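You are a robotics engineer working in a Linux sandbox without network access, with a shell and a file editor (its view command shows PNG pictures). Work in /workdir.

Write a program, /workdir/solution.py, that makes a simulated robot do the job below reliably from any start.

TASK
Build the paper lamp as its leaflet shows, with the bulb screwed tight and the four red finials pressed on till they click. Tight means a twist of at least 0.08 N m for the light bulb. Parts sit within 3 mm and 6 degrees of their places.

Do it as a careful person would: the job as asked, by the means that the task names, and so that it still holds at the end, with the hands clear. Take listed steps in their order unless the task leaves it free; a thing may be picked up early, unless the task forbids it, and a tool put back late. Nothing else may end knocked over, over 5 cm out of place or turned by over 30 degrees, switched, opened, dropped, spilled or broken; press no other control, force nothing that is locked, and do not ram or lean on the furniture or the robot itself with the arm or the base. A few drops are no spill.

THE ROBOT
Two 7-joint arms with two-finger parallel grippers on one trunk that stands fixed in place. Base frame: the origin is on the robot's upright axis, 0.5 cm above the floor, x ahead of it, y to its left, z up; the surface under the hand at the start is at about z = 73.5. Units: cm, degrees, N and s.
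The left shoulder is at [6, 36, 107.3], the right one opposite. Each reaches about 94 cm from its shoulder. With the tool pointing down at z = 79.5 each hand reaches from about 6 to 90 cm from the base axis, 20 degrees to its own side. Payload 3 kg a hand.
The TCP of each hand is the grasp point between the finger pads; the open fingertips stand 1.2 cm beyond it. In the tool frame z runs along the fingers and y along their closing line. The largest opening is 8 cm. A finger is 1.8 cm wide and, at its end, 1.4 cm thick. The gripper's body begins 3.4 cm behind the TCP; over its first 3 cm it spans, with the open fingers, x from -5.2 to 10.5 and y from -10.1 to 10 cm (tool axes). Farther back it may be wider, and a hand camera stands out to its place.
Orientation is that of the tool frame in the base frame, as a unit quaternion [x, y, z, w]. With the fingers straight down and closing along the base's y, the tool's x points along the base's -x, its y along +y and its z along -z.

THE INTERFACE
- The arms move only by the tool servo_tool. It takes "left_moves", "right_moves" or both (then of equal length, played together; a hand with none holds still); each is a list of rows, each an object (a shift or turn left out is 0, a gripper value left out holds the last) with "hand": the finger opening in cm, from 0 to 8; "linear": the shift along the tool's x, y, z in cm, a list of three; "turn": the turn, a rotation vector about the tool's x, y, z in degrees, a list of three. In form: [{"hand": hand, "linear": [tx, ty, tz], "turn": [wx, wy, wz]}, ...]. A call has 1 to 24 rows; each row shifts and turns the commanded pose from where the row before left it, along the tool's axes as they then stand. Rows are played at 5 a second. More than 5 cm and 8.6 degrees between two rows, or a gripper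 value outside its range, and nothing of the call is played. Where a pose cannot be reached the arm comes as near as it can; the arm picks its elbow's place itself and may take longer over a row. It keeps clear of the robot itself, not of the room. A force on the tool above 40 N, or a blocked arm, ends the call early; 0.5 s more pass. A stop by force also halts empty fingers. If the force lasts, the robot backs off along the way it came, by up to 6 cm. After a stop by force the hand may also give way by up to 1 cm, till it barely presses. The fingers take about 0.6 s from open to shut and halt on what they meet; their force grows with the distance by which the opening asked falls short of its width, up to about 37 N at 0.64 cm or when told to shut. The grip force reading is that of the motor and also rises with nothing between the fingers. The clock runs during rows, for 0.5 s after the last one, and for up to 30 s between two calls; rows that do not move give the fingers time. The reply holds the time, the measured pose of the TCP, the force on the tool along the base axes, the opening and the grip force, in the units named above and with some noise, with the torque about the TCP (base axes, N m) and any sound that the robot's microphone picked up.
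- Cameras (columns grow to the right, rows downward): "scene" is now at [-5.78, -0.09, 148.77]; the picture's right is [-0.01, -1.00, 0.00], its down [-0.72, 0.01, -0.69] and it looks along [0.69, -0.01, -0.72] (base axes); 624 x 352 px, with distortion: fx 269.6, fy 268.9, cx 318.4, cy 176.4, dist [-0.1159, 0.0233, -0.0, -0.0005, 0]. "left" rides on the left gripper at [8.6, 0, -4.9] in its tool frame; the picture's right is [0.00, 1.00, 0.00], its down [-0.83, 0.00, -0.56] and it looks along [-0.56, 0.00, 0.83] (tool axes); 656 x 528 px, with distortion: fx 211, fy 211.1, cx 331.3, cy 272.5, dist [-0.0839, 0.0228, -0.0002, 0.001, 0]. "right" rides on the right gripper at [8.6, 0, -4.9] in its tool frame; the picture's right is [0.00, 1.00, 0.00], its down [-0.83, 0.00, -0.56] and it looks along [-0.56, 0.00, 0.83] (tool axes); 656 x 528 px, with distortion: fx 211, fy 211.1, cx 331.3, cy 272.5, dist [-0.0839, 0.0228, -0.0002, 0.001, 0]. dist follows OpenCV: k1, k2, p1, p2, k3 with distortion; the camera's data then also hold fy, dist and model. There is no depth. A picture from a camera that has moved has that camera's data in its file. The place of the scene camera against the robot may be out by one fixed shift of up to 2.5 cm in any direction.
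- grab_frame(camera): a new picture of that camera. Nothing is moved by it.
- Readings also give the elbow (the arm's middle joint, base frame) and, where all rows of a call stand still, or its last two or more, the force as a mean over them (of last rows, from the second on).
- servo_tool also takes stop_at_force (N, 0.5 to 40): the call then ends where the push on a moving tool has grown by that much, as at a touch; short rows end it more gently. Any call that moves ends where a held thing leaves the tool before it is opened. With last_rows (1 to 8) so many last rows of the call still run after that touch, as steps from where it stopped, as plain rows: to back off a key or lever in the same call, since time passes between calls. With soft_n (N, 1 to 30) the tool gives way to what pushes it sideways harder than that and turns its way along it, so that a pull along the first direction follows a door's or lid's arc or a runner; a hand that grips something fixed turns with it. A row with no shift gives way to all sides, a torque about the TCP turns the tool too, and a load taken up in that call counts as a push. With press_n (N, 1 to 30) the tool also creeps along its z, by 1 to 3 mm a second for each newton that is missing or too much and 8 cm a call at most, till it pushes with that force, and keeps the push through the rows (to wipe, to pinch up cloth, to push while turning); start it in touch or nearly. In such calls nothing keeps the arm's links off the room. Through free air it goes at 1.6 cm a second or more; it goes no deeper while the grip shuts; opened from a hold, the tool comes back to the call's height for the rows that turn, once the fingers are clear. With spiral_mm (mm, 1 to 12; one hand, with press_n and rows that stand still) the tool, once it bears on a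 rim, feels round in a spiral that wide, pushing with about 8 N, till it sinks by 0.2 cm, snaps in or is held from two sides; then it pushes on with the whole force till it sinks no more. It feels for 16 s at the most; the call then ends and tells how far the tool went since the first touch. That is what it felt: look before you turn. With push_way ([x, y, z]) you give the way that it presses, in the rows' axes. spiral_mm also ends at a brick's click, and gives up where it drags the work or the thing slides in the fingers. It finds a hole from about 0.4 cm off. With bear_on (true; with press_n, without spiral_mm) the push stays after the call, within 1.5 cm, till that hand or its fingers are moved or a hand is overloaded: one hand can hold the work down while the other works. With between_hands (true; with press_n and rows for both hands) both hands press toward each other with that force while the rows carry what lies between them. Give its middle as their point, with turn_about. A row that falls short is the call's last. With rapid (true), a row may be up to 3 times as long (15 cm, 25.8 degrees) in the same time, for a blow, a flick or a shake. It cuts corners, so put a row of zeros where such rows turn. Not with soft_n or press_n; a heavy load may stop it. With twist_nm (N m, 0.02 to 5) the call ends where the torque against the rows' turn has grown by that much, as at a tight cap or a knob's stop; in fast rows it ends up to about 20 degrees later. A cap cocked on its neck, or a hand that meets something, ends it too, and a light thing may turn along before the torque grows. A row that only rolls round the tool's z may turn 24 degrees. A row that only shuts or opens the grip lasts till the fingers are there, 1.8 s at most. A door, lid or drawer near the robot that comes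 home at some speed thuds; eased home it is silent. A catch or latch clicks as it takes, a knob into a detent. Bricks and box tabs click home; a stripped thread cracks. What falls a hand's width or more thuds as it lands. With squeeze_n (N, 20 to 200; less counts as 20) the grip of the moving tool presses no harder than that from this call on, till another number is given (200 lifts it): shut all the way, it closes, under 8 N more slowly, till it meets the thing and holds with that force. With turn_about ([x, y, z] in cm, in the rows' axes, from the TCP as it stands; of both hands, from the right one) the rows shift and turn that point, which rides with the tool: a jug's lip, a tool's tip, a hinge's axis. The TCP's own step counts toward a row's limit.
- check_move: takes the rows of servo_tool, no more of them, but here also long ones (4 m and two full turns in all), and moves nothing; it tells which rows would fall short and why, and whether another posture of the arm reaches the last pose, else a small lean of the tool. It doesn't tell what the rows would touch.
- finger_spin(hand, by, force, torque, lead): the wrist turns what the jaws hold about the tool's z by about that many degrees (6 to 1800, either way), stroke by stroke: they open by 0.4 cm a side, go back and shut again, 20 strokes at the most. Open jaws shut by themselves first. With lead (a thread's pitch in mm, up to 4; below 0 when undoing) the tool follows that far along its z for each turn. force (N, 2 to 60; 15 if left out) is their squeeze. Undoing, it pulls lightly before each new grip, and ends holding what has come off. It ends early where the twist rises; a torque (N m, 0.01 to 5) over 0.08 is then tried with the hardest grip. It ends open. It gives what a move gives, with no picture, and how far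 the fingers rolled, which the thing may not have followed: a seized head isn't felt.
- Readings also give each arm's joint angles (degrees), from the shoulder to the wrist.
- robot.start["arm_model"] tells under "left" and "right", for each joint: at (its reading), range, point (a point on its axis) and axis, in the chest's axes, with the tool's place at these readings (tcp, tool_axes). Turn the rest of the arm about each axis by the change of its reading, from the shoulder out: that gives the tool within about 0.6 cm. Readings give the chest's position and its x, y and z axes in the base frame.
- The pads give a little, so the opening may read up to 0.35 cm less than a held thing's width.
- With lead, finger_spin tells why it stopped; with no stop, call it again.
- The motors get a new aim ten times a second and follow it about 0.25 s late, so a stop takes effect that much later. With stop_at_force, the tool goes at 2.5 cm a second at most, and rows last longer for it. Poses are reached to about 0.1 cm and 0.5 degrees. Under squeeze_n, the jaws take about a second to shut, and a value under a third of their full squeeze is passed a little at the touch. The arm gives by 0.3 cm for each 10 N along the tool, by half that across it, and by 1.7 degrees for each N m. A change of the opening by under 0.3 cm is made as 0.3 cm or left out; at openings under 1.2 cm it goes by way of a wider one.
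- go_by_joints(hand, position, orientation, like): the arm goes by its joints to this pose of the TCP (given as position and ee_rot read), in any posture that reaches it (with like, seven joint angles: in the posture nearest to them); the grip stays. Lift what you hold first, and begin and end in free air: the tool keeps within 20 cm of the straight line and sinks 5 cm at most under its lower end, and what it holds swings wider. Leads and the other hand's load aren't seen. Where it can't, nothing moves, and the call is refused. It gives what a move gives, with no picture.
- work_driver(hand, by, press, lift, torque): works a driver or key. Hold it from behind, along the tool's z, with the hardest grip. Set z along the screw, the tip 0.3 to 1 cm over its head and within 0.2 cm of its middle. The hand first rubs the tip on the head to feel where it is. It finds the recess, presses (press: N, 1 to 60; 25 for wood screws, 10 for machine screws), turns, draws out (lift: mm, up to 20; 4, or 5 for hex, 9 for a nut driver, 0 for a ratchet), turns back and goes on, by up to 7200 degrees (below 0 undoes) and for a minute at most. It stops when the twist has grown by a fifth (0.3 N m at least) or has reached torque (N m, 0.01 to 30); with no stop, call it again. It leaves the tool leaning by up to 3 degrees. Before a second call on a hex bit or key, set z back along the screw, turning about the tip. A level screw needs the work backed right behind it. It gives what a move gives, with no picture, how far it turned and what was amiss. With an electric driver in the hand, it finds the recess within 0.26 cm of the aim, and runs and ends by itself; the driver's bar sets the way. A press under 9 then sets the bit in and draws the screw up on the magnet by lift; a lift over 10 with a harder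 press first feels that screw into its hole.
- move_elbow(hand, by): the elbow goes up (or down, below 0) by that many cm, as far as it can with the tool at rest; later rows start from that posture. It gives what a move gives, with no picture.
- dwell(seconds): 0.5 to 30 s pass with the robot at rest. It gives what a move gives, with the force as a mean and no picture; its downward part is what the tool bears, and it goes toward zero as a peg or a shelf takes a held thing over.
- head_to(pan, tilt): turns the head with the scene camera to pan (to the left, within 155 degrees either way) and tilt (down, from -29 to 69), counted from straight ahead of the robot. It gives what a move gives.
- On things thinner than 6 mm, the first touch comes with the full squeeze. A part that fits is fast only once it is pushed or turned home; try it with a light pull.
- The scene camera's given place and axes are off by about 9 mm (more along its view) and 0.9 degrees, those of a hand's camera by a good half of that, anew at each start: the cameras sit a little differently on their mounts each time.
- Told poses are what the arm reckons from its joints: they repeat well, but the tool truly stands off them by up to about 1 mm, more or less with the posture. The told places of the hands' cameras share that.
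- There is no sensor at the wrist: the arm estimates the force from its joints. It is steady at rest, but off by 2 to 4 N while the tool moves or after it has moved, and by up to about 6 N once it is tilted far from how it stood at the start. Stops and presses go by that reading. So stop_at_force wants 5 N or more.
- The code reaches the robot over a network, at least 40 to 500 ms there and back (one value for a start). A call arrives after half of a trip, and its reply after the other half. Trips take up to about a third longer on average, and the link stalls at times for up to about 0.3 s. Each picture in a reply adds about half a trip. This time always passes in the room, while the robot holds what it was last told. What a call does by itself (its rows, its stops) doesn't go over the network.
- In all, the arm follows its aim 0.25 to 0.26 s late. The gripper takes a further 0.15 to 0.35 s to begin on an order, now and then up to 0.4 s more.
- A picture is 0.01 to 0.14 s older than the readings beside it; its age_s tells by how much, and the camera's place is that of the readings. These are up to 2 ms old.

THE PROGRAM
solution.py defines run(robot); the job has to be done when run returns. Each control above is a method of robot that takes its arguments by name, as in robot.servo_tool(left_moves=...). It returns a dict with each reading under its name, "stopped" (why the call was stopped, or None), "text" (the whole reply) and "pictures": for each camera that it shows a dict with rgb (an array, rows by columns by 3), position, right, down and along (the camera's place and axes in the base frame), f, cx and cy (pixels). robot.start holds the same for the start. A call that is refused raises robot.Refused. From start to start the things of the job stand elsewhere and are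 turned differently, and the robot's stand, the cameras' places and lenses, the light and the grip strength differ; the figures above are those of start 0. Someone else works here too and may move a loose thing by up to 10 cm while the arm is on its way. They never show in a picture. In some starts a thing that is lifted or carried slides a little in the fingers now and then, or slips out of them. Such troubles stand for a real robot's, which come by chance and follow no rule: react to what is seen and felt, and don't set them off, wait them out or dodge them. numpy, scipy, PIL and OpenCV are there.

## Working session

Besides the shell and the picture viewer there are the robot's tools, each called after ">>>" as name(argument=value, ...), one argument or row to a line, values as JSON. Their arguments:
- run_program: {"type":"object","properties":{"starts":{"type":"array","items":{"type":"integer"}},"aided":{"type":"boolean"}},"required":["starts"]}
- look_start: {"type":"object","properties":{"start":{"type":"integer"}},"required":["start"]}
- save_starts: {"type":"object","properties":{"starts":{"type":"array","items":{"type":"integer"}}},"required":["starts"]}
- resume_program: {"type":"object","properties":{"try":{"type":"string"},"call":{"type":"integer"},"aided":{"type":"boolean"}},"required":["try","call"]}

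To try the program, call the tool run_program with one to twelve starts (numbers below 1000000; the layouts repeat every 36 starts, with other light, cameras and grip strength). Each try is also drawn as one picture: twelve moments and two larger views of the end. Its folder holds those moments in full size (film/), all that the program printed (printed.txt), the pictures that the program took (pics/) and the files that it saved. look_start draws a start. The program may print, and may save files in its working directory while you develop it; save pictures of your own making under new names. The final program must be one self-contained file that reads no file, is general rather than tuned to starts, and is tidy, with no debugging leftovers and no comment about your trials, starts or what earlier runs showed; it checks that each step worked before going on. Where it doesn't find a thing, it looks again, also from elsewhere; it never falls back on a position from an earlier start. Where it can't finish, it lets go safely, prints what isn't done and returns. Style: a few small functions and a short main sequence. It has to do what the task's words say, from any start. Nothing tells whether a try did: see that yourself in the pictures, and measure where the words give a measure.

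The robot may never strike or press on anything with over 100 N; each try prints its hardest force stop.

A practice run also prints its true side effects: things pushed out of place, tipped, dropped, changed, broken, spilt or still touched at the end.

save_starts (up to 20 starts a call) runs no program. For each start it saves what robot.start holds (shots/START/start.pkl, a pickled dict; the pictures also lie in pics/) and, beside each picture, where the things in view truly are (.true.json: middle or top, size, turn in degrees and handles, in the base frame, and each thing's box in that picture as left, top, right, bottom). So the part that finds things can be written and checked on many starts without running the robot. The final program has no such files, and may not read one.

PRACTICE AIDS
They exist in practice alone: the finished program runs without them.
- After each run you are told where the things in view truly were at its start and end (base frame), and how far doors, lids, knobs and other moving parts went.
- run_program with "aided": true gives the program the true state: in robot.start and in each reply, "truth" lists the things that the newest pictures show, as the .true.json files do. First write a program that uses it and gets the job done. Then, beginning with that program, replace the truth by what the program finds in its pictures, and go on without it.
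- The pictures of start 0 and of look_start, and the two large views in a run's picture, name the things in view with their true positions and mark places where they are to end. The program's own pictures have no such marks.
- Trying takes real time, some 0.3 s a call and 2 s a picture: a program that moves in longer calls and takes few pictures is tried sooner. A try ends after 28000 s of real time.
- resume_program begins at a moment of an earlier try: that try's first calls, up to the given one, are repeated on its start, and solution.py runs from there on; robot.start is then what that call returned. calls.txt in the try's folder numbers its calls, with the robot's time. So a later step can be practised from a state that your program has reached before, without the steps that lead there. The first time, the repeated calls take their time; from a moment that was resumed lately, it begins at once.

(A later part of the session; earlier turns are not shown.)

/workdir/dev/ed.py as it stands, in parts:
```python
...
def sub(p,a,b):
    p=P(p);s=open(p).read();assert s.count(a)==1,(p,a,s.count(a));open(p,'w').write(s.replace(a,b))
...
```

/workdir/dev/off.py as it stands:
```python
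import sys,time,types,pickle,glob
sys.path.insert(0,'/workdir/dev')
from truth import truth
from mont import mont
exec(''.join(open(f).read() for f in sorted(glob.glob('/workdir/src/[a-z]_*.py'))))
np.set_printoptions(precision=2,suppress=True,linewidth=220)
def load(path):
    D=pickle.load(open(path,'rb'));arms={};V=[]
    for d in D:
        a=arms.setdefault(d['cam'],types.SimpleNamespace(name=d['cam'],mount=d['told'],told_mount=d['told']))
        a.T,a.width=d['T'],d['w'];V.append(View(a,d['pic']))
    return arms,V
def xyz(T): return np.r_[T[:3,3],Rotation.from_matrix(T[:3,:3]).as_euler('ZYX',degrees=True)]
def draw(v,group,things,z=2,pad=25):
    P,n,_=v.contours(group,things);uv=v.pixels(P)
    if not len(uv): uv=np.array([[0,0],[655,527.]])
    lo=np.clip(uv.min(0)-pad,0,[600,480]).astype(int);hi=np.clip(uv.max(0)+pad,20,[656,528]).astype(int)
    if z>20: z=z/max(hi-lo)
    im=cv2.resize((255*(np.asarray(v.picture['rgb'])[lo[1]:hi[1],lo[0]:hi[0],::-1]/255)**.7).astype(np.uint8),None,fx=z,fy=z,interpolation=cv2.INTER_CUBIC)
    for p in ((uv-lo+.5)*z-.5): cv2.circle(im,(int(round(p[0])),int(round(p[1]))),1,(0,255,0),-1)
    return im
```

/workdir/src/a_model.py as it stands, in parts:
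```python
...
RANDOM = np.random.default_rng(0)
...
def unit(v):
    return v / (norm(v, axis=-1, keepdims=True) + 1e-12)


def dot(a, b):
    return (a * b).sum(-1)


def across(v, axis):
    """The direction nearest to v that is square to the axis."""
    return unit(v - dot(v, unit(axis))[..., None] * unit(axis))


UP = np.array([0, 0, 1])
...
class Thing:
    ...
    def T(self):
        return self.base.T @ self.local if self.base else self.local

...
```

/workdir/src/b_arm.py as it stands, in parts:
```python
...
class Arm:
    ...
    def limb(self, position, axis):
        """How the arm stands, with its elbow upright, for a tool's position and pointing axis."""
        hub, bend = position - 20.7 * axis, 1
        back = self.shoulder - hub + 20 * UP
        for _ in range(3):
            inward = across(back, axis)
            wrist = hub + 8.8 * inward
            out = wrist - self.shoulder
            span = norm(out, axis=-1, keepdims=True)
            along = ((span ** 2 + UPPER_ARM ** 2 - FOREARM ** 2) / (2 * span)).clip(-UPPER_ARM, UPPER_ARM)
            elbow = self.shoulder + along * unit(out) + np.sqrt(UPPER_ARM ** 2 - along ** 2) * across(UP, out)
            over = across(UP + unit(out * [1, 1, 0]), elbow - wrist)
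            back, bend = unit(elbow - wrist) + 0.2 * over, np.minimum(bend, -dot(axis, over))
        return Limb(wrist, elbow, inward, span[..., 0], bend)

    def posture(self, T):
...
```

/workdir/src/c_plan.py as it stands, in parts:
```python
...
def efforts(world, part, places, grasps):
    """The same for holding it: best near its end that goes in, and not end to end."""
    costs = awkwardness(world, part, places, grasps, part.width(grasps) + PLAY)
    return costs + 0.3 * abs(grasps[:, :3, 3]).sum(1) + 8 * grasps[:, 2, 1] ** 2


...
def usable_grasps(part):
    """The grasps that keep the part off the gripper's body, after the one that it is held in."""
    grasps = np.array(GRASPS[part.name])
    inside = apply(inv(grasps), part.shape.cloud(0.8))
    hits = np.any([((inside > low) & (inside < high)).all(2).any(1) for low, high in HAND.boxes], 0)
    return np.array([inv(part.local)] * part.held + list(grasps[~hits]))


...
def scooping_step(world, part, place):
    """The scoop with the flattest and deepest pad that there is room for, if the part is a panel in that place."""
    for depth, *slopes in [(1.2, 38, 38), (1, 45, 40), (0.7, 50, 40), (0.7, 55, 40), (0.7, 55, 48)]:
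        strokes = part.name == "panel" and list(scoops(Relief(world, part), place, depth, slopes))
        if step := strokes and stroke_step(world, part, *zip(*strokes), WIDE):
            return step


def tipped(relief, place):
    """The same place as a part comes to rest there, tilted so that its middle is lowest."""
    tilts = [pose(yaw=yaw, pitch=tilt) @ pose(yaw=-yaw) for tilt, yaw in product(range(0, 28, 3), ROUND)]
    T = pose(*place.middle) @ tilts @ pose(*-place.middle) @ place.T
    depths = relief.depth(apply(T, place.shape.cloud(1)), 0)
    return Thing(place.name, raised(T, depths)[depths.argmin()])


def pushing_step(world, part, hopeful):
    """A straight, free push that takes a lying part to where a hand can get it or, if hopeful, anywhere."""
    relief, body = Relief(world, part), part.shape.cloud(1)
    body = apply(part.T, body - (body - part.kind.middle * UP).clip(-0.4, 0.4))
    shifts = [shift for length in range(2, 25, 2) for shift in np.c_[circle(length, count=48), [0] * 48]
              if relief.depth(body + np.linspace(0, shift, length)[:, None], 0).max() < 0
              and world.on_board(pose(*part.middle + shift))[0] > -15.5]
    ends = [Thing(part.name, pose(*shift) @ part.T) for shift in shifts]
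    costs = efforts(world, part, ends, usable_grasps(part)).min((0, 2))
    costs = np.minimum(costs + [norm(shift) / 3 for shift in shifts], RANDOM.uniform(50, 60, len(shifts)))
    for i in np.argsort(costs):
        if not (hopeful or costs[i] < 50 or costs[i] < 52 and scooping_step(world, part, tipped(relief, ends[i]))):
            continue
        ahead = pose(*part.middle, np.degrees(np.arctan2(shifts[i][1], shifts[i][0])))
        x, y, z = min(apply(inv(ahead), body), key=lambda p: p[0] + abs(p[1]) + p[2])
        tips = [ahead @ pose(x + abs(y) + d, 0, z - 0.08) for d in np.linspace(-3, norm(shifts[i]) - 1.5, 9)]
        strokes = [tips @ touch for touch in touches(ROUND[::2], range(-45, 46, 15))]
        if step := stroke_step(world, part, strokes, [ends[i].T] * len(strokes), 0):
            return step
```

```bash
cd /workdir; cat dev/ed.py; cat dev/sc3.py; cat dev/pt.sh; cat dev/t_r.py; cat dev/ws.py; cat dev/build.py
```

```text
import glob
P=lambda p:glob.glob(f'/workdir/src/{p}_*.py')[0] if len(p)==1 else '/workdir/'+p
def sub(p,a,b):
    p=P(p);s=open(p).read();assert s.count(a)==1,(p,a,s.count(a));open(p,'w').write(s.replace(a,b))
def cut(p,a,z,b):
    p=P(p);s=open(p).read();i=s.index(a);j=s.index(z,i) if z else len(s);open(p,'w').write(s[:i]+b+s[j:])
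from ws import *
for r,n in eval(sys.argv[1]):
    w,R,F,S=world_at(f'055_start{r}',n);p=[p for p in w.named('panel') if not p.seated][0];o=r
    def one():
        st=scooping_step(w,p,p)
        if not st:
            t=time.time();st=pushing_step(w,p,False)
            return (f"P{w.on_board(pose(*st.place.middle))[:2].round().astype(int)}" if st else '-')+f'({time.time()-t:.0f}s)'
        T=inv(w.board.T)@p.T@st.grasp;sl=np.degrees(np.arcsin(-T[[0,-1],2,2]))
        return f"{st.arm.name[0]}{np.degrees(np.arctan2(T[0,1,2],T[0,0,2])):.0f}:{sl[0]:.0f}/{sl[1]:.0f}+{norm((T[5]-T[1])[:3,3]):.0f}"
    t=time.time();print(o,one(),f'{time.time()-t:.1f}s')
    for y in(-16,-22,-28,-34):
        o=f'y{y}'
        for x,a in((6,90),(5,80),(7,105),(6,50),(6,0)):
            p.put(w.board.T@pose(x,y,1.6,a)@p.kind.lying);o+=' '+one()
        print(o,flush=True)
# pt.sh LIST1 LIST2 [kinds]
export OMP_NUM_THREADS=1 OPENBLAS_NUM_THREADS=1
cd /workdir/dev; python3 plantest.py "$1" $3 > p1.txt 2>&1 & python3 plantest.py "$2" $3 > p2.txt 2>&1; wait; cat p1.txt p2.txt | sed 's/array//g; s/ |/|/g' | cut -c1-260

_inst=install
def install(world,name):
    if name=='panel':_inst(world,name)
_su=scoop_up
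def scoop_up(world,st):
    T=inv(world.board.T)@st.part.T@st.grasp[0]
    _log('===== SCOOP',st.arm.name,world.on_board(pose(*st.part.middle)),'tool',T[:3,2],T[:3,3]);print('SCOOP',end=' ');_su(world,st)
_adv=advance
def advance(world,parts):
    if world.mishaps>3:world.mishaps=99;raise Trouble('enough')
    _adv(world,parts)
def clear_hands(w):pass
"""the program's world at a call of a run, with a kinematic robot"""
from plantest import *
SHAPES['wall']=SHAPES['room']
def world_at(run,n):
    d=glob.glob(f'/workdir/runs/{run}')[0];s=int(d.split('start')[1])
    F,S=pickle.load(open(d+'/dump.pkl','rb'));R=Fake();R.start=pickle.load(open(f'/workdir/shots/{s%36}/start.pkl','rb'));w=World(R);R.init(w);R.o=run;R.kind=None
    w.things=[Thing(a,b) for a,b,_,_ in S[n]['things']];A={a.name:a for a in w.arms}
    for t,(_,_,b,seat) in zip(w.things,S[n]['things']): t.base=None if b is None else A.get(b) or w.things[b];t.lost,t.done=seat[:2]
    w.board,w.plinth=w.named('board')[0],w.named('plinth')[0]
    V={v['pic']['id']:v for f in F for v in f['views']}
    for a,dd in zip(w.arms,S[n]['arms']):
        vars(a).update(dd);a.load=next((t for t in w.things if t.base is a),None)
        I=[i for i in V if i<=n and V[i]['cam']==a.name];T=V[max(I)]['T'] if I else pose(45,42*a.side,108)@DOWN
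        a.reading[a.name+'_position']=T[:3,3];a.reading[a.name+'_ee_rot']=Rotation.from_matrix(T[:3,:3]).as_quat();a.aim=R.T[a.name]=T
    return w,R,F,S
import sys,glob,pickle
s=''.join(open(f).read() for f in sorted(glob.glob('/workdir/src/[a-z]_*.py')))
if sys.argv[1:]!=['final']:
    R=None;a=sys.argv[1:]
    ex=[x for x in a if x.endswith('.py')];a=[x for x in a if x not in ex]
    if a:
        n=int(a[1]);R=pickle.dumps((n,pickle.load(open(f'/workdir/runs/{a[0]}/dump.pkl','rb'))[1][n]))
    s+=open('/workdir/dev/tail.py').read()+f'\n_RESUME={R!r}\n'+''.join(open(x).read() for x in ex)
open('/workdir/solution.py','w').write(s)
compile(s,'s','exec')
```

```bash
cd /workdir; cat src/e_find.py; ls runs 2>/dev/null | tail -5; ls | head -30
```

```text
# ---------------------------------------------------------------- finding

SEEN, FOUND = 0.33, 0.52    # the least match of a thing that is where expected, and of one that was lost

# How far x, y, z, yaw, pitch and roll may be off: at first sight, when seen before, and in the hand.
ROUGH = dict(plinth=(1, 1, 0.3, 4, 0, 0), frame=(1, 1, 0.1, 4, 0, 0), bulb=(0.6, 0.6, 0.4, 12, 6, 0),
             finial=(0.4, 0.4, 0.2, 0, 0, 0), post=(0.15, 0.15, 0.05, 2, 0, 0),
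             panel=(0.3, 0.1, 0.05, 1, 0, 2), board=(1, 1, 0.8, 1.5, 0, 0))
CLOSE = dict(ROUGH, plinth=(0.3, 0.3, 0.02, 2, 0, 0), frame=(0.3, 0.3, 0.02, 2, 0, 0),
             bulb=(0.3, 0.3, 0.03, 6, 1, 0), finial=(0.3, 0.3, 0.02, 0, 0, 0),
             board=(0.2, 0.2, 0.02, 0.3, 0, 0))
HELD = dict(bulb=(0.015, 0.03, 0.015, 0.3, 0.5, 0.3), post=(0.1, 0.05, 0.3, 0.3, 2, 0.5),
            panel=(0.05, 0.03, 0.3, 0.3, 2, 0.5), frame=(0.3, 0.1, 0.2, 1.5, 3, 2),
            finial=(0.015, 0.03, 0.015, 0, 0.3, 0.3))
SLID = dict(dict.fromkeys(HELD, (0.4, 0.05, 0.6, 1, 4, 1)), bulb=(0.2, 0.03, 0.05, 0, 0, 0),
            finial=(0.2, 0.03, 0.05, 0, 0, 0))
FALLEN = dict(dict.fromkeys(HELD, (0.4, 0.4, 0.3, 6, 6, 6)), finial=(0.4, 0.4, 0.3, 12, 0, 0))
MOUNT = (0.4, 0.4, 0.6, 0.5, 0.5, 0.5)    # the same for a camera on its hand


def locate(world, thing, views):
    """Tells how well the views show the thing: where it was, in a holder, or on the work surface."""
    guesses = [thing.T] + sightings(world, thing, views, ROUND if thing.name != "finial" else [0])
    if thing is world.plinth:
        guesses += [T @ pose(yaw=a) for T in guesses[1:2] for a in range(-30, 60, 15)]
    guesses += [place.T for place in holders(world, thing)]
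    return best_match(world, thing, guesses, views, ROUGH[thing.name])


def locate_fallen(world, part, views):
    """The same for a part that may also have fallen anyhow."""
    plain, T = locate(world, part, views), part.T
    found, turns = tumbles(world, part, views[-4:]), product((0, 30, 60), (0, 180))
    if part.name == "finial":    # too small to lean on anything: it stands, or lies on its side
        found, turns = [pose(*T[:3, 3]) for T in found[:4]], [(0, 0), *product(ROUND[::2], [90])]
    guesses = [T @ pose(0, 0, 0, *turn) @ pose(z=-part.kind.middle) for T, turn in product(found, turns)]
    fallen = best_match(world, part, [T] + guesses, views, FALLEN[part.name])
    if fallen < plain + 0.05:
        part.put(T)
    if part.name in ("panel", "frame") and part.T[2, 2] < 0:    # these are alike either way up
        part.put(part.T @ pose(z=2 * part.kind.middle, pitch=180))
    if part.name == "post":
        face_grooves(world, part, views)
    return max(plain, fallen)


def search(world, thing):
    """Looks for a thing from all sides of ever more places, beginning where it was last."""
    last, views, start = thing.T, [], world.on_board(pose(*thing.middle))[:2]
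    for x, y in sorted([start, *product((-8, 12), (-36, 0, 36))], key=lambda spot: norm(spot - start)):
        arm = max(world.arms, key=lambda arm: arm.side * y - 10 * arm.parked)
        for yaw in (-90, 0, 90, 180):
            views.append(overlook(world, arm, world.board.T @ pose(x, y, 18, yaw * arm.side)))
        thing.put(last)
        if (locate_fallen if thing.kind else locate)(world, thing, views) > FOUND - 0.005 * len(views):
            thing.lost = False
            return
    thing.put(last)
    world.mishaps += 3
    raise Trouble(f"a {thing.name} is nowhere to be seen")


def find_board(world):
    """Looks down with both hands till the board shows, and makes their cameras agree on it."""
    for x in (50, 62, 42):
        views = []
        for arm in world.arms:
            follow(arm, [raised(arm.T, 112 - arm.T[2, 3]), pose(x, 20 * arm.side, 112) @ DOWN])
            views.append(arm.look())
        for T in sightings(world, world.board, views, range(-40, 41, 2))[:1]:
            world.board.put(T)
            fit(world, world.board, views, ROUGH["board"])
            if min(fit(world, world.board, [view], (0,) * 6, MOUNT) for view in views) > SEEN:
                return views
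    raise Trouble("the work board is nowhere to be seen")


def calibrate(world, arm):
    """Looks at the plinth from all sides, which shows how the camera sits on the hand."""
    for _ in range(3):
        (x, y, z), s = world.plinth.T[:3, 3], arm.side
        tour = [world.board.T @ pose(2, 25 * s, 27), pose(x - 6, y + 14 * s, z + 22, roll=-30 * s),
                pose(x - 4, y + 3 * s, z + 23, 90 * s), pose(x - 14, y + 2 * s, z + 19, pitch=-20),
                pose(x - 2, y + 5 * s, z + 24, -90 * s), pose(x - 8, y + 3 * s, z + 22, 180, 25),
                world.board.T @ pose(12, 30 * s, 26, 180)]
        views = [overlook(world, arm, T) for T in tour]
        if any(fit(world, world.plinth, views, (0.5, 0.5, 0.5, 1, 0, 0), MOUNT) > FOUND for _ in range(4)):
            return views
        arm.mount = arm.told_mount
        locate(world, world.plinth, views)
    raise Trouble("the plinth is nowhere to be seen")


def face_grooves(world, post, views):
    """Turns a post's pose so that its grooves lie where the views show dark stripes and notches."""
    marks = [(1.2, z) for z in range(4, 16, 2)] + [(0.88, 16.4), (0.98, 16.4)]
    marks = np.array([[(x, y, z) for x, z in marks] for y in (0, -0.8, 0.8)])
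    darkness = np.zeros(4)
    for (face, turn), view in product(enumerate(QUARTERS), views):
        x, y, z = sight = ((inv(post.T @ turn) @ view.T)[:3, 3] - marks[0]).T
        points = apply(post.T @ turn, marks)
        seen = view.sees(points[0], world.things) & np.where(marks[0, :, 2] < 16, x > 1.2 * abs(y), z > 4)
        light = np.log(view.colours(points) + 3).mean(2)
        darkness[face] += (light[1:].min(0) - light[0] - 0.2).clip(-0.2, 0.3) @ (seen / norm(sight, axis=0) ** 3)
    post.put(post.T @ QUARTERS[np.argmax(darkness + np.roll(darkness, -1))], post.base)
    post.unsure = not post.upright    # a lying post shows too few of its faces


def survey(world):
    """Finds the board, the plinth, the leaflet and all parts that are not hidden behind others."""
    board, views = world.board, find_board(world)
    leaflet = Thing("leaflet", pose())
    guesses = [board.T @ pose(21, y, TABLE, pitch=-63) for y in range(-10, 11, 5)]
    best_match(world, leaflet, guesses, views, (2, 2.5, 0, 6, 0, 0))
    world.things.append(leaflet)
    locate(world, world.plinth, views)
    world.things.append(world.plinth)
    views = [view for arm in reversed(world.arms) for view in calibrate(world, arm)]
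    fit(world, board, views, (0.5, 0.5, 0.5, 1, 0, 0))
    fit(world, leaflet, views, (0.7, 0.7, 0.5, 1, 0, 0))
    for part in world.named("post") + world.named("panel"):
        fit(world, part, views, ROUGH[part.name])
        if part.name == "post":
            face_grooves(world, part, views)
    for name in ["frame", "bulb"] + 4 * ["finial"]:
        part = Thing(name, board.T)
        if locate(world, part, views) > SEEN:
            world.things.append(part)


057_start237
058_start237
059_start244
060_start244
061_start238
dev
pics
runs
shots
solution.py
src
start0
```

```bash
cd /workdir/dev; cp -r ../src src_061; python3 - <<'E'
from ed import *
sub('b','''            over = across(UP + unit(out * [1, 1, 0]), elbow - wrist)
            back, bend = unit(elbow - wrist) + 0.2 * over, np.minimum(bend, -dot(axis, over))
''','''            over = across(UP + unit(out * [1, 1, 0]), elbow - wrist)
            back = unit(elbow - wrist) + 0.2 * over
            bend = np.minimum(bend, dot(axis, np.cross(over, back)) ** 2 / 2 - dot(axis, over))
''')
sub('c','''    costs = efforts(world, part, ends, usable_grasps(part)).min((0, 2))
    costs = np.minimum(costs + [norm(shift) / 3 for shift in shifts], RANDOM.uniform(50, 60, len(shifts)))
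    for i in np.argsort(costs):
        if not (hopeful or costs[i] < 50 or costs[i] < 52 and scooping_step(world, part, tipped(relief, ends[i]))):
            continue
''','''    costs = efforts(world, part, ends, usable_grasps(part)).min((0, 2))
    costs = np.minimum(costs, RANDOM.uniform(100, 106, len(shifts)))
    costs += [np.sort(abs(shift @ part.T[:3, :3])) @ [0.6, 0.6, 0.3] for shift in shifts]    # askew, it turns away
    for rank, i in enumerate(np.argsort(costs)):
        if not (hopeful or costs[i] < 100 or rank < 80 and scooping_step(world, part, tipped(relief, ends[i]))):
            continue
''')
E
cd ..; head -c 1500 dev/plantest.py; time python3 dev/sc3.py "[(238,306)]"
```

```text
"""plantest.py STARTS [kinds]: the program's motions on a kinematic robot with true poses"""
import off
from off import *
from mk import mkworld
import kin
B=pickle.load(open('/workdir/dev/bulbs.pkl','rb'))
class Fake:
    class Refused(Exception):pass
    def init(s,w):
        s.w=w;s.q={a.name:np.array(a.reading[a.name+'_joint angles']) for a in w.arms};s.T={a.name:a.T for a in w.arms};s.width={'left':8,'right':8}
        s.ey=-99;s.lim=99;s.j3=0;s.miss=0;s.rows=0;s.ez=999;s.dev=0;s.n=0
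    def reply(s,h,stopped=None,**k):
        T=s.T[h];return {h+'_position':T[:3,3].copy(),h+'_ee_rot':Rotation.from_matrix(T[:3,:3]).as_quat(),h+'_joint angles':s.q[h],h+'_grip_width':s.width[h],h+'_contact_force':[0,0,0],h+'_elbow':kin.fk(h,s.q[h])[1][3],'stopped':stopped,'text':'','heard':'snap',**k}
    def check(s,h):
        T,P,_=kin.fk(h,s.q[h]);s.miss=max(s.miss,norm((T-s.T[h])[:3,3]))
        ey=apply(inv(s.w.board.T),P[2:5])[:,1]
        if ey.max()>max(s.ey,46.5):
            import traceback;s.eo=f" {'>'.join([f.name for f in traceback.extract_stack()][3:-6])}{s.q[h][:3].round()}{ey.round()} tcp{s.w.on_board(s.T[h]).round()} sh{apply(inv(s.w.board.T),P[:1])[0,1]:.0f}".replace('  ',' ')
        s.ey=max(s.ey,ey.max());s.j3=max(s.j3,abs(s.q[h][2]));s.ez=min(s.ez,P[3,2])
        r=np.array(kin.AM[h]['range']);m=np.minimum(s.q[h]-r[:,0],r[:,1]-s.q[h])
        if (m.min()<0 or s.miss>.3 or s.j3>90) and not hasattr(s,'bad'):
            import traceback;s.bad=1;s.o+=f" !{[f.name for 238 r92:55/40+6 0.5s
y-16 r90:50/40+0 -(0s) -(0s) l50:50/40+0 r90:50/40+0
y-22 r90:50/40+6 P[ -1 -21](14s) P[  9 -22](4s) P[  3 -20](6s) r90:50/40+6
y-28 P[  7 -26](6s) P[ 10 -31](18s) r105:55/40+11 P[ 11 -22](20s) r180:50/40+2
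y-34 r-90:55/48+0 r170:50/40+2 r-75:55/48+0 r140:50/40+3 r180:50/40+2
real	1m19.852s
user	1m15.168s
sys	0m4.830s
```

```bash
cd /workdir/dev; python3 - <<'E'
from ed import *
sub('c','@ [0.6, 0.6, 0.3] for','@ [1, 1, 0.3] for')
E
cd ..; python3 dev/build.py 055_start238 306 dev/t_r.py; cat dev/lg.sh; cat dev/tr.py
```

```text
# lg.sh RUN FROM [TO] [grep]
awk -v a=$2 -v b=${3:-99999} '{n=$1;gsub(/[][]/,"",n)} n+0>=a && n+0<=b' /workdir/runs/$1*/log.txt | sed 's/servo //; s/  */ /g; s/\[ /[/g; s/ \]/]/g; s/, / /g; s/-0\. /0 /g; s/\b0\. /0 /g; s/\b0\.\([0-9]\)/.\1/g' | grep -E "${4:-.}" | cut -c1-170
"""tr.py RUN name [from to]: truth over time, changes only"""
from fv import *
F,S=dump(sys.argv[1]);last=None
a,b=map(int,(sys.argv[3:]or[0,99999]))
for k in sorted(k[1] for k in S if isinstance(k,tuple)):
    if not a<=k<=b:continue
    T=[t for t in S[('truth',k)] if sys.argv[2] in t['name']]
    for t in T:
        c=np.array(t['centre'])
        last=last or []
        if all(norm(c-l)>.25 for l in last):last.append(c);print(k,c,{x:y for x,y in t.items() if x not in('name','centre','box','boxes','handles')})
```

>>> resume_program(
  try="055_start238",
  call=306,
  aided=true,
)

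```text
start 238: the program ran to its end; ended at 1131 s after 184 calls; force stops 0; side effects: none; picture: runs/062_start238/film.png
truly, at the start (base frame, cm): lamp plinth middle [49.3, 2.2, 76.6], turned -84.0 degrees; grooved post middle [53.2, 35.8, 83.5], turned -84.0 degrees; grooved post middle [53.8, 29.6, 83.5], turned 6.0 degrees; grooved post middle [54.5, 23.5, 83.5], turned 6.0 degrees; grooved post middle [55.2, 17.3, 83.5], turned -84.0 degrees; paper panel middle [53.0, -14.3, 81.4], turned -174.0 degrees; paper panel middle [53.6, -19.8, 81.4], turned -174.0 degrees; paper panel middle [54.2, -25.4, 81.4], turned -174.0 degrees; paper panel middle [54.8, -31.0, 81.4], turned -174.0 degrees; top frame middle [37.7, 38.5, 74.7], turned -109.0 degrees; light bulb middle [32.8, 6.5, 75.5], turned 156.0 degrees; red finial middle [43.1, -32.5, 75.2], turned 146.0 degrees; red finial middle [35.3, -8.2, 75.2], turned 94.0 degrees; red finial middle [35.9, -4.3, 75.2], turned 76.0 degrees; red finial middle [36.6, -24.9, 75.2], turned -6.0 degrees; paper lamp leaflet middle [76.7, 6.5, 86.3], turned -95.0 degrees
truly, at the end (base frame, cm): lamp plinth middle [49.3, 2.3, 76.6], turned -84.0 degrees; grooved post middle [42.4, 7.7, 85.2], turned -84.0 degrees; grooved post middle [43.8, -4.6, 85.2], turned 6.0 degrees; grooved post middle [54.7, 9.1, 85.2], turned -174.0 degrees; grooved post middle [56.1, -3.2, 85.2], turned 96.0 degrees; paper panel middle [55.4, 3.0, 84.7], turned 96.0 degrees; paper panel middle [49.9, -3.9, 84.7], turned -173.0 degrees; paper panel middle [48.5, 8.4, 84.7], turned -173.0 degrees; paper panel middle [61.5, -8.2, 77.8], turned 151.0 degrees; top frame middle [37.7, 38.6, 74.7], turned -109.0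 degrees; light bulb middle [31.8, 5.0, 75.5], turned -136.0 degrees; red finial middle [43.1, -32.5, 75.2], turned 146.0 degrees; red finial middle [35.3, -8.2, 75.2], turned 94.0 degrees; red finial middle [35.9, -4.3, 75.2], turned 76.0 degrees; red finial middle [36.6, -24.9, 75.2], turned -6.0 degrees; folded yellow t-shirt middle [53.0, -59.7, 76.1], turned -83.0 degrees
SCOOP SCOOP Trying again: a panel is nowhere to be seen.
Stopping: enough. Not done: panel, frame, finial.
END calls 490 clock 1130 cpu 199
```

```bash
cd /workdir; sh dev/lg.sh 062 306 380 | cut -c1-150 | head -90; python3 dev/tr.py 062_start238 panel 306 500 | tail -14
```

```text
[308] ===== SCOOP right [5.56 -22.16 1.85] tool [-.02 .57 -.82] [5.74 -27.12 4.24]
[309] r t608 1 [53.71 -20.47 92.0] F [.7 1.2 1.0] w 7.98 j3 -.1 
[310] r t611 12 [53.9 -22.36 88.18] F [.3 1.2 2.2] w 7.98 j3 -6.0 
[311] r t614 11 [53.98 -24.33 84.33] F [1.0 2.0 2.1] w 7.98 j3 -6.9 
[312] r t617 11 [54.18 -26.19 80.62] F [1.0 4.3 3.2] w 7.98 j3 -10.9 
[313] go_by r t618 0 [54.16 -26.18 80.58] F [-1.4 6.4 3.3] w 7.98 j3 -2.0 
[314] fit#0 panel 1 .84 [.04 0 .01 -.04 0 .26]
[315] r t620 2 [54.16 -26.08 80.56] F [.0 5.6 1.7] w 7.98 j3 -2.2 
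[316] fit#1 panel 1 .85 [.01 .02 0 .17 0 -.03]
[317] r t624 9 7 [53.95 -24.51 78.38] F [1.0 1.7 .6] w 7.98 j3 -.5 
[318] r t630 24 9 [53.01 -17.88 81.48] F [.0 1.6 .5] w 7.98 j3 5.3 
[319] r t633 12 9 [52.65 -15.87 86.04] F [.5 4.1 .4] w 7.98 j3 6.5 
[320] r t635 1 [52.74 -16.22 86.05] F [3.0 .7 .4] w .6 j3 6.3 
[321] r t637 6 [52.73 -16.24 106.09] F [1.7 3.7 -.1] w .6 j3 4.8 
[322] r t643 24 6 [52.73 -16.05 96.59] F [.3 5.2 1.6] w .6 j3 5.7 
[323] r t649 24 6 [52.75 -16.02 87.09] F [1.4 3.6 .9] w .6 j3 6.6 
[324] r t650 24 6 [52.74 -15.96 86.56] F [1.1 3.3 .7] w .6 j3 6.7 row 4 (right): F as was aske 
[325] r t652 1 [52.71 -15.98 86.55] F [1.9 4.5 .2] w 1.5 j3 6.7 
[326] r t653 3 [53.05 -18.12 88.33] F [2.6 5.8 .7] w 1.5 j3 5.3 {'heard': 'thud'} 
[327] fit#2 panel 1 .32 [-.02 .03 .01 -.59 -.01 2.77]
[328] r t657 8 [51.72 -18.28 90.66] F [1.2 2.6 -.4] w 1.5 j3 6.8 
[329] r t660 13 [51.75 -9.72 92.05] F [.4 .9 .9] w 1.5 j3 10.4 
[331] r t664 8 [51.77 -9.82 92.0] F [.7 .8 2.0] w 1.5 j3 6.8 
[332] r t666 7 [51.78 -9.78 92.0] F [-.5 .0 1.1] w 1.5 j3 3.4 
[334] r t669 6 [51.79 -9.79 91.99] F [1.6 1.4 .9] w 1.5 j3 .8 
[335] r t671 6 [51.76 -9.82 91.98] F [-1.2 2.2 -.7] w 1.5 j3 -2.2 
[337] r t674 8 [51.76 -9.82 91.99] F [-.8 .2 -.1] w 1.5 j3 2.1 
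[338] r t676 8 [51.8 -9.84 91.99] F [2.1 1.0 .5] w 1.5 j3 7.1 
[339] r t679 8 [51.78 -9.77 92.02] F [.8 -.1 1.5] w 1.5 j3 12.2 
[340] r t681 7 [51.77 -9.77 91.98] F [-.3 .4 .7] w 1.5 j3 16.7 
[341] go_by r t683 0 [51.76 -9.75 91.99] F [-.5 .1 1.2] w 1.5 j3 4.5 
[342] r t685 7 [51.72 -9.71 92.08] F [.3 .1 .1] w 1.5 j3 9.4 
[343] LOCATE #3 panel 4 .78
[343] SEARCHED panel [4.61 -15.36 2.74] tilt83 err .1 true tilt 83
[343] ===== SCOOP right [4.61 -15.36 2.74] tool [0 .64 -.77] [6.08 -20.48 4.54]
[344] r t699 1 [51.72 -9.71 92.09] F [.3 .1 .1] w 8.0 j3 9.4 
[345] r t702 11 [51.2 -13.93 91.12] F [.6 2.4 1.5] w 8.0 j3 7.1 
[346] r t706 11 [51.41 -17.25 86.73] F [.1 2.0 2.2] w 8.0 j3 .4 
[347] r t709 11 [53.78 -19.78 82.31] F [.3 4.3 2.7] w 8.0 j3 -1.9 
[348] fit#4 panel 1 .82 [.06 0 -.01 -.01 0 -.05]
[349] r t711 2 [53.68 -19.77 80.73] F [1.5 4.2 2.2] w 8.0 j3 -1.4 
[350] fit#5 panel 1 .78 [.04 -.01 .02 -.04 0 .05]
[351] r t714 9 7 [53.47 -17.98 78.62] F [.3 4.0 2.7] w 8.0 j3 .3 
[352] r t720 24 9 [53.27 -16.06 85.8] F [2.0 4.6 -.8] w 8.0 j3 1.7 
[353] r t722 6 9 [53.15 -14.96 87.85] F [-.7 2.9 .1] w 8.0 j3 2.3 
[354] r t724 1 [53.17 -15.16 87.82] F [1.6 -.6 .9] w .56 j3 2.1 
[355] r t726 5 [53.18 -15.03 106.03] F [1.0 3.2 1.5] w .52 j3 1.0 
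[356] r t730 24 6 [53.19 -15.07 101.17] F [.4 4.2 1.6] w .52 j3 1.2 row 15 (right): F as was ask 
[357] r t732 1 [53.14 -15.03 101.08] F [.2 5.0 -.4] w 1.44 j3 1.4 
[358] r t733 3 [53.38 -17.16 102.9] F [1.0 3.7 1.9] w 1.44 j3 -.1 {'heard': 'thud'} 
[359] fit#6 panel 1 .32 [.09 .01 .01 .14 0 -2.92]
[360] r t738 18 [51.06 -9.11 102.91] F [-.7 -.7 1.0] w 1.44 j3 14.1 
[362] r t742 8 [51.08 -9.13 102.96] F [-.1 2.6 1.2] w 1.44 j3 14.5 
[363] r t744 7 [51.11 -9.07 102.96] F [.4 .9 1.0] w 1.44 j3 14.9 
[365] r t747 6 [51.12 -9.1 103.0] F [-.1 .2 .3] w 1.44 j3 15.3 
[366] r t749 6 [51.1 -9.06 103.01] F [.4 .0 .7] w 1.44 j3 15.7 
[368] r t752 8 [51.11 -9.0 102.95] F [.1 1.0 .8] w 1.44 j3 15.3 
[369] r t755 8 [51.11 -9.0 102.96] F [.2 .2 1.9] w 1.44 j3 14.7 
[370] r t757 8 [51.11 -8.96 102.98] F [1.0 .4 .7] w 1.44 j3 14.3 
[371] r t760 7 [51.11 -9.1 103.02] F [.0 1.0 1.2] w 1.44 j3 13.8 
[372] r t762 7 [51.05 -9.05 102.95] F [.6 .0 -.2] w 1.44 j3 13.5 
[373] LOCATE #7 panel 4 .41
[374] r t778 9 [53.1 -3.11 99.41] F [1.4 -.2 1.6] w 1.44 j3 14.1 
[375] r t781 8 [57.26 3.14 94.23] F [.1 .2 1.8] w 1.44 j3 9.5 
[376] go_by r t782 0 [57.22 3.15 94.24] F [.4 -.5 1.6] w 1.44 j3 1.6 
[378] r t786 8 [57.34 3.0 94.24] F [-.6 3.5 1.7] w 1.44 j3 -4.5 
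[379] r t788 7 [57.25 3.0 94.27] F [1.1 2.0 1.2] w 1.44 j3 -10.8 
[380] go_by r t789 0 [57.26 3.04 94.23] F [-.8 .3 -.6] w 1.44 j3 .6 
314 [55.4  2.9 84.7] {'size': [10.9, 0.6, 14.9], 'yaw': 96.0, 'tilt': 0, 'foot_top_z': [77.3, 92.2]}
314 [49.8 -3.9 84.7] {'size': [10.9, 0.6, 14.9], 'yaw': -174.0, 'tilt': 0, 'foot_top_z': [77.3, 92.2]}
314 [48.5  8.3 84.7] {'size': [10.9, 0.6, 14.9], 'yaw': -174.0, 'tilt': 0, 'foot_top_z': [77.3, 92.2]}
314 [ 53.3 -19.6  75.9] {'size': [10.9, 0.6, 14.9], 'yaw': -172.0, 'tilt': 90, 'foot_top_z': [75.6, 76.2]}
327 [ 51.6 -13.   76.7] {'size': [10.9, 0.6, 14.9], 'yaw': -173.0, 'tilt': 83, 'foot_top_z': [75.6, 77.9]}
359 [61.5 -8.2 77.8] {'size': [10.9, 0.6, 14.9], 'yaw': 151.0, 'tilt': 104, 'foot_top_z': [75.4, 80.2]}
```

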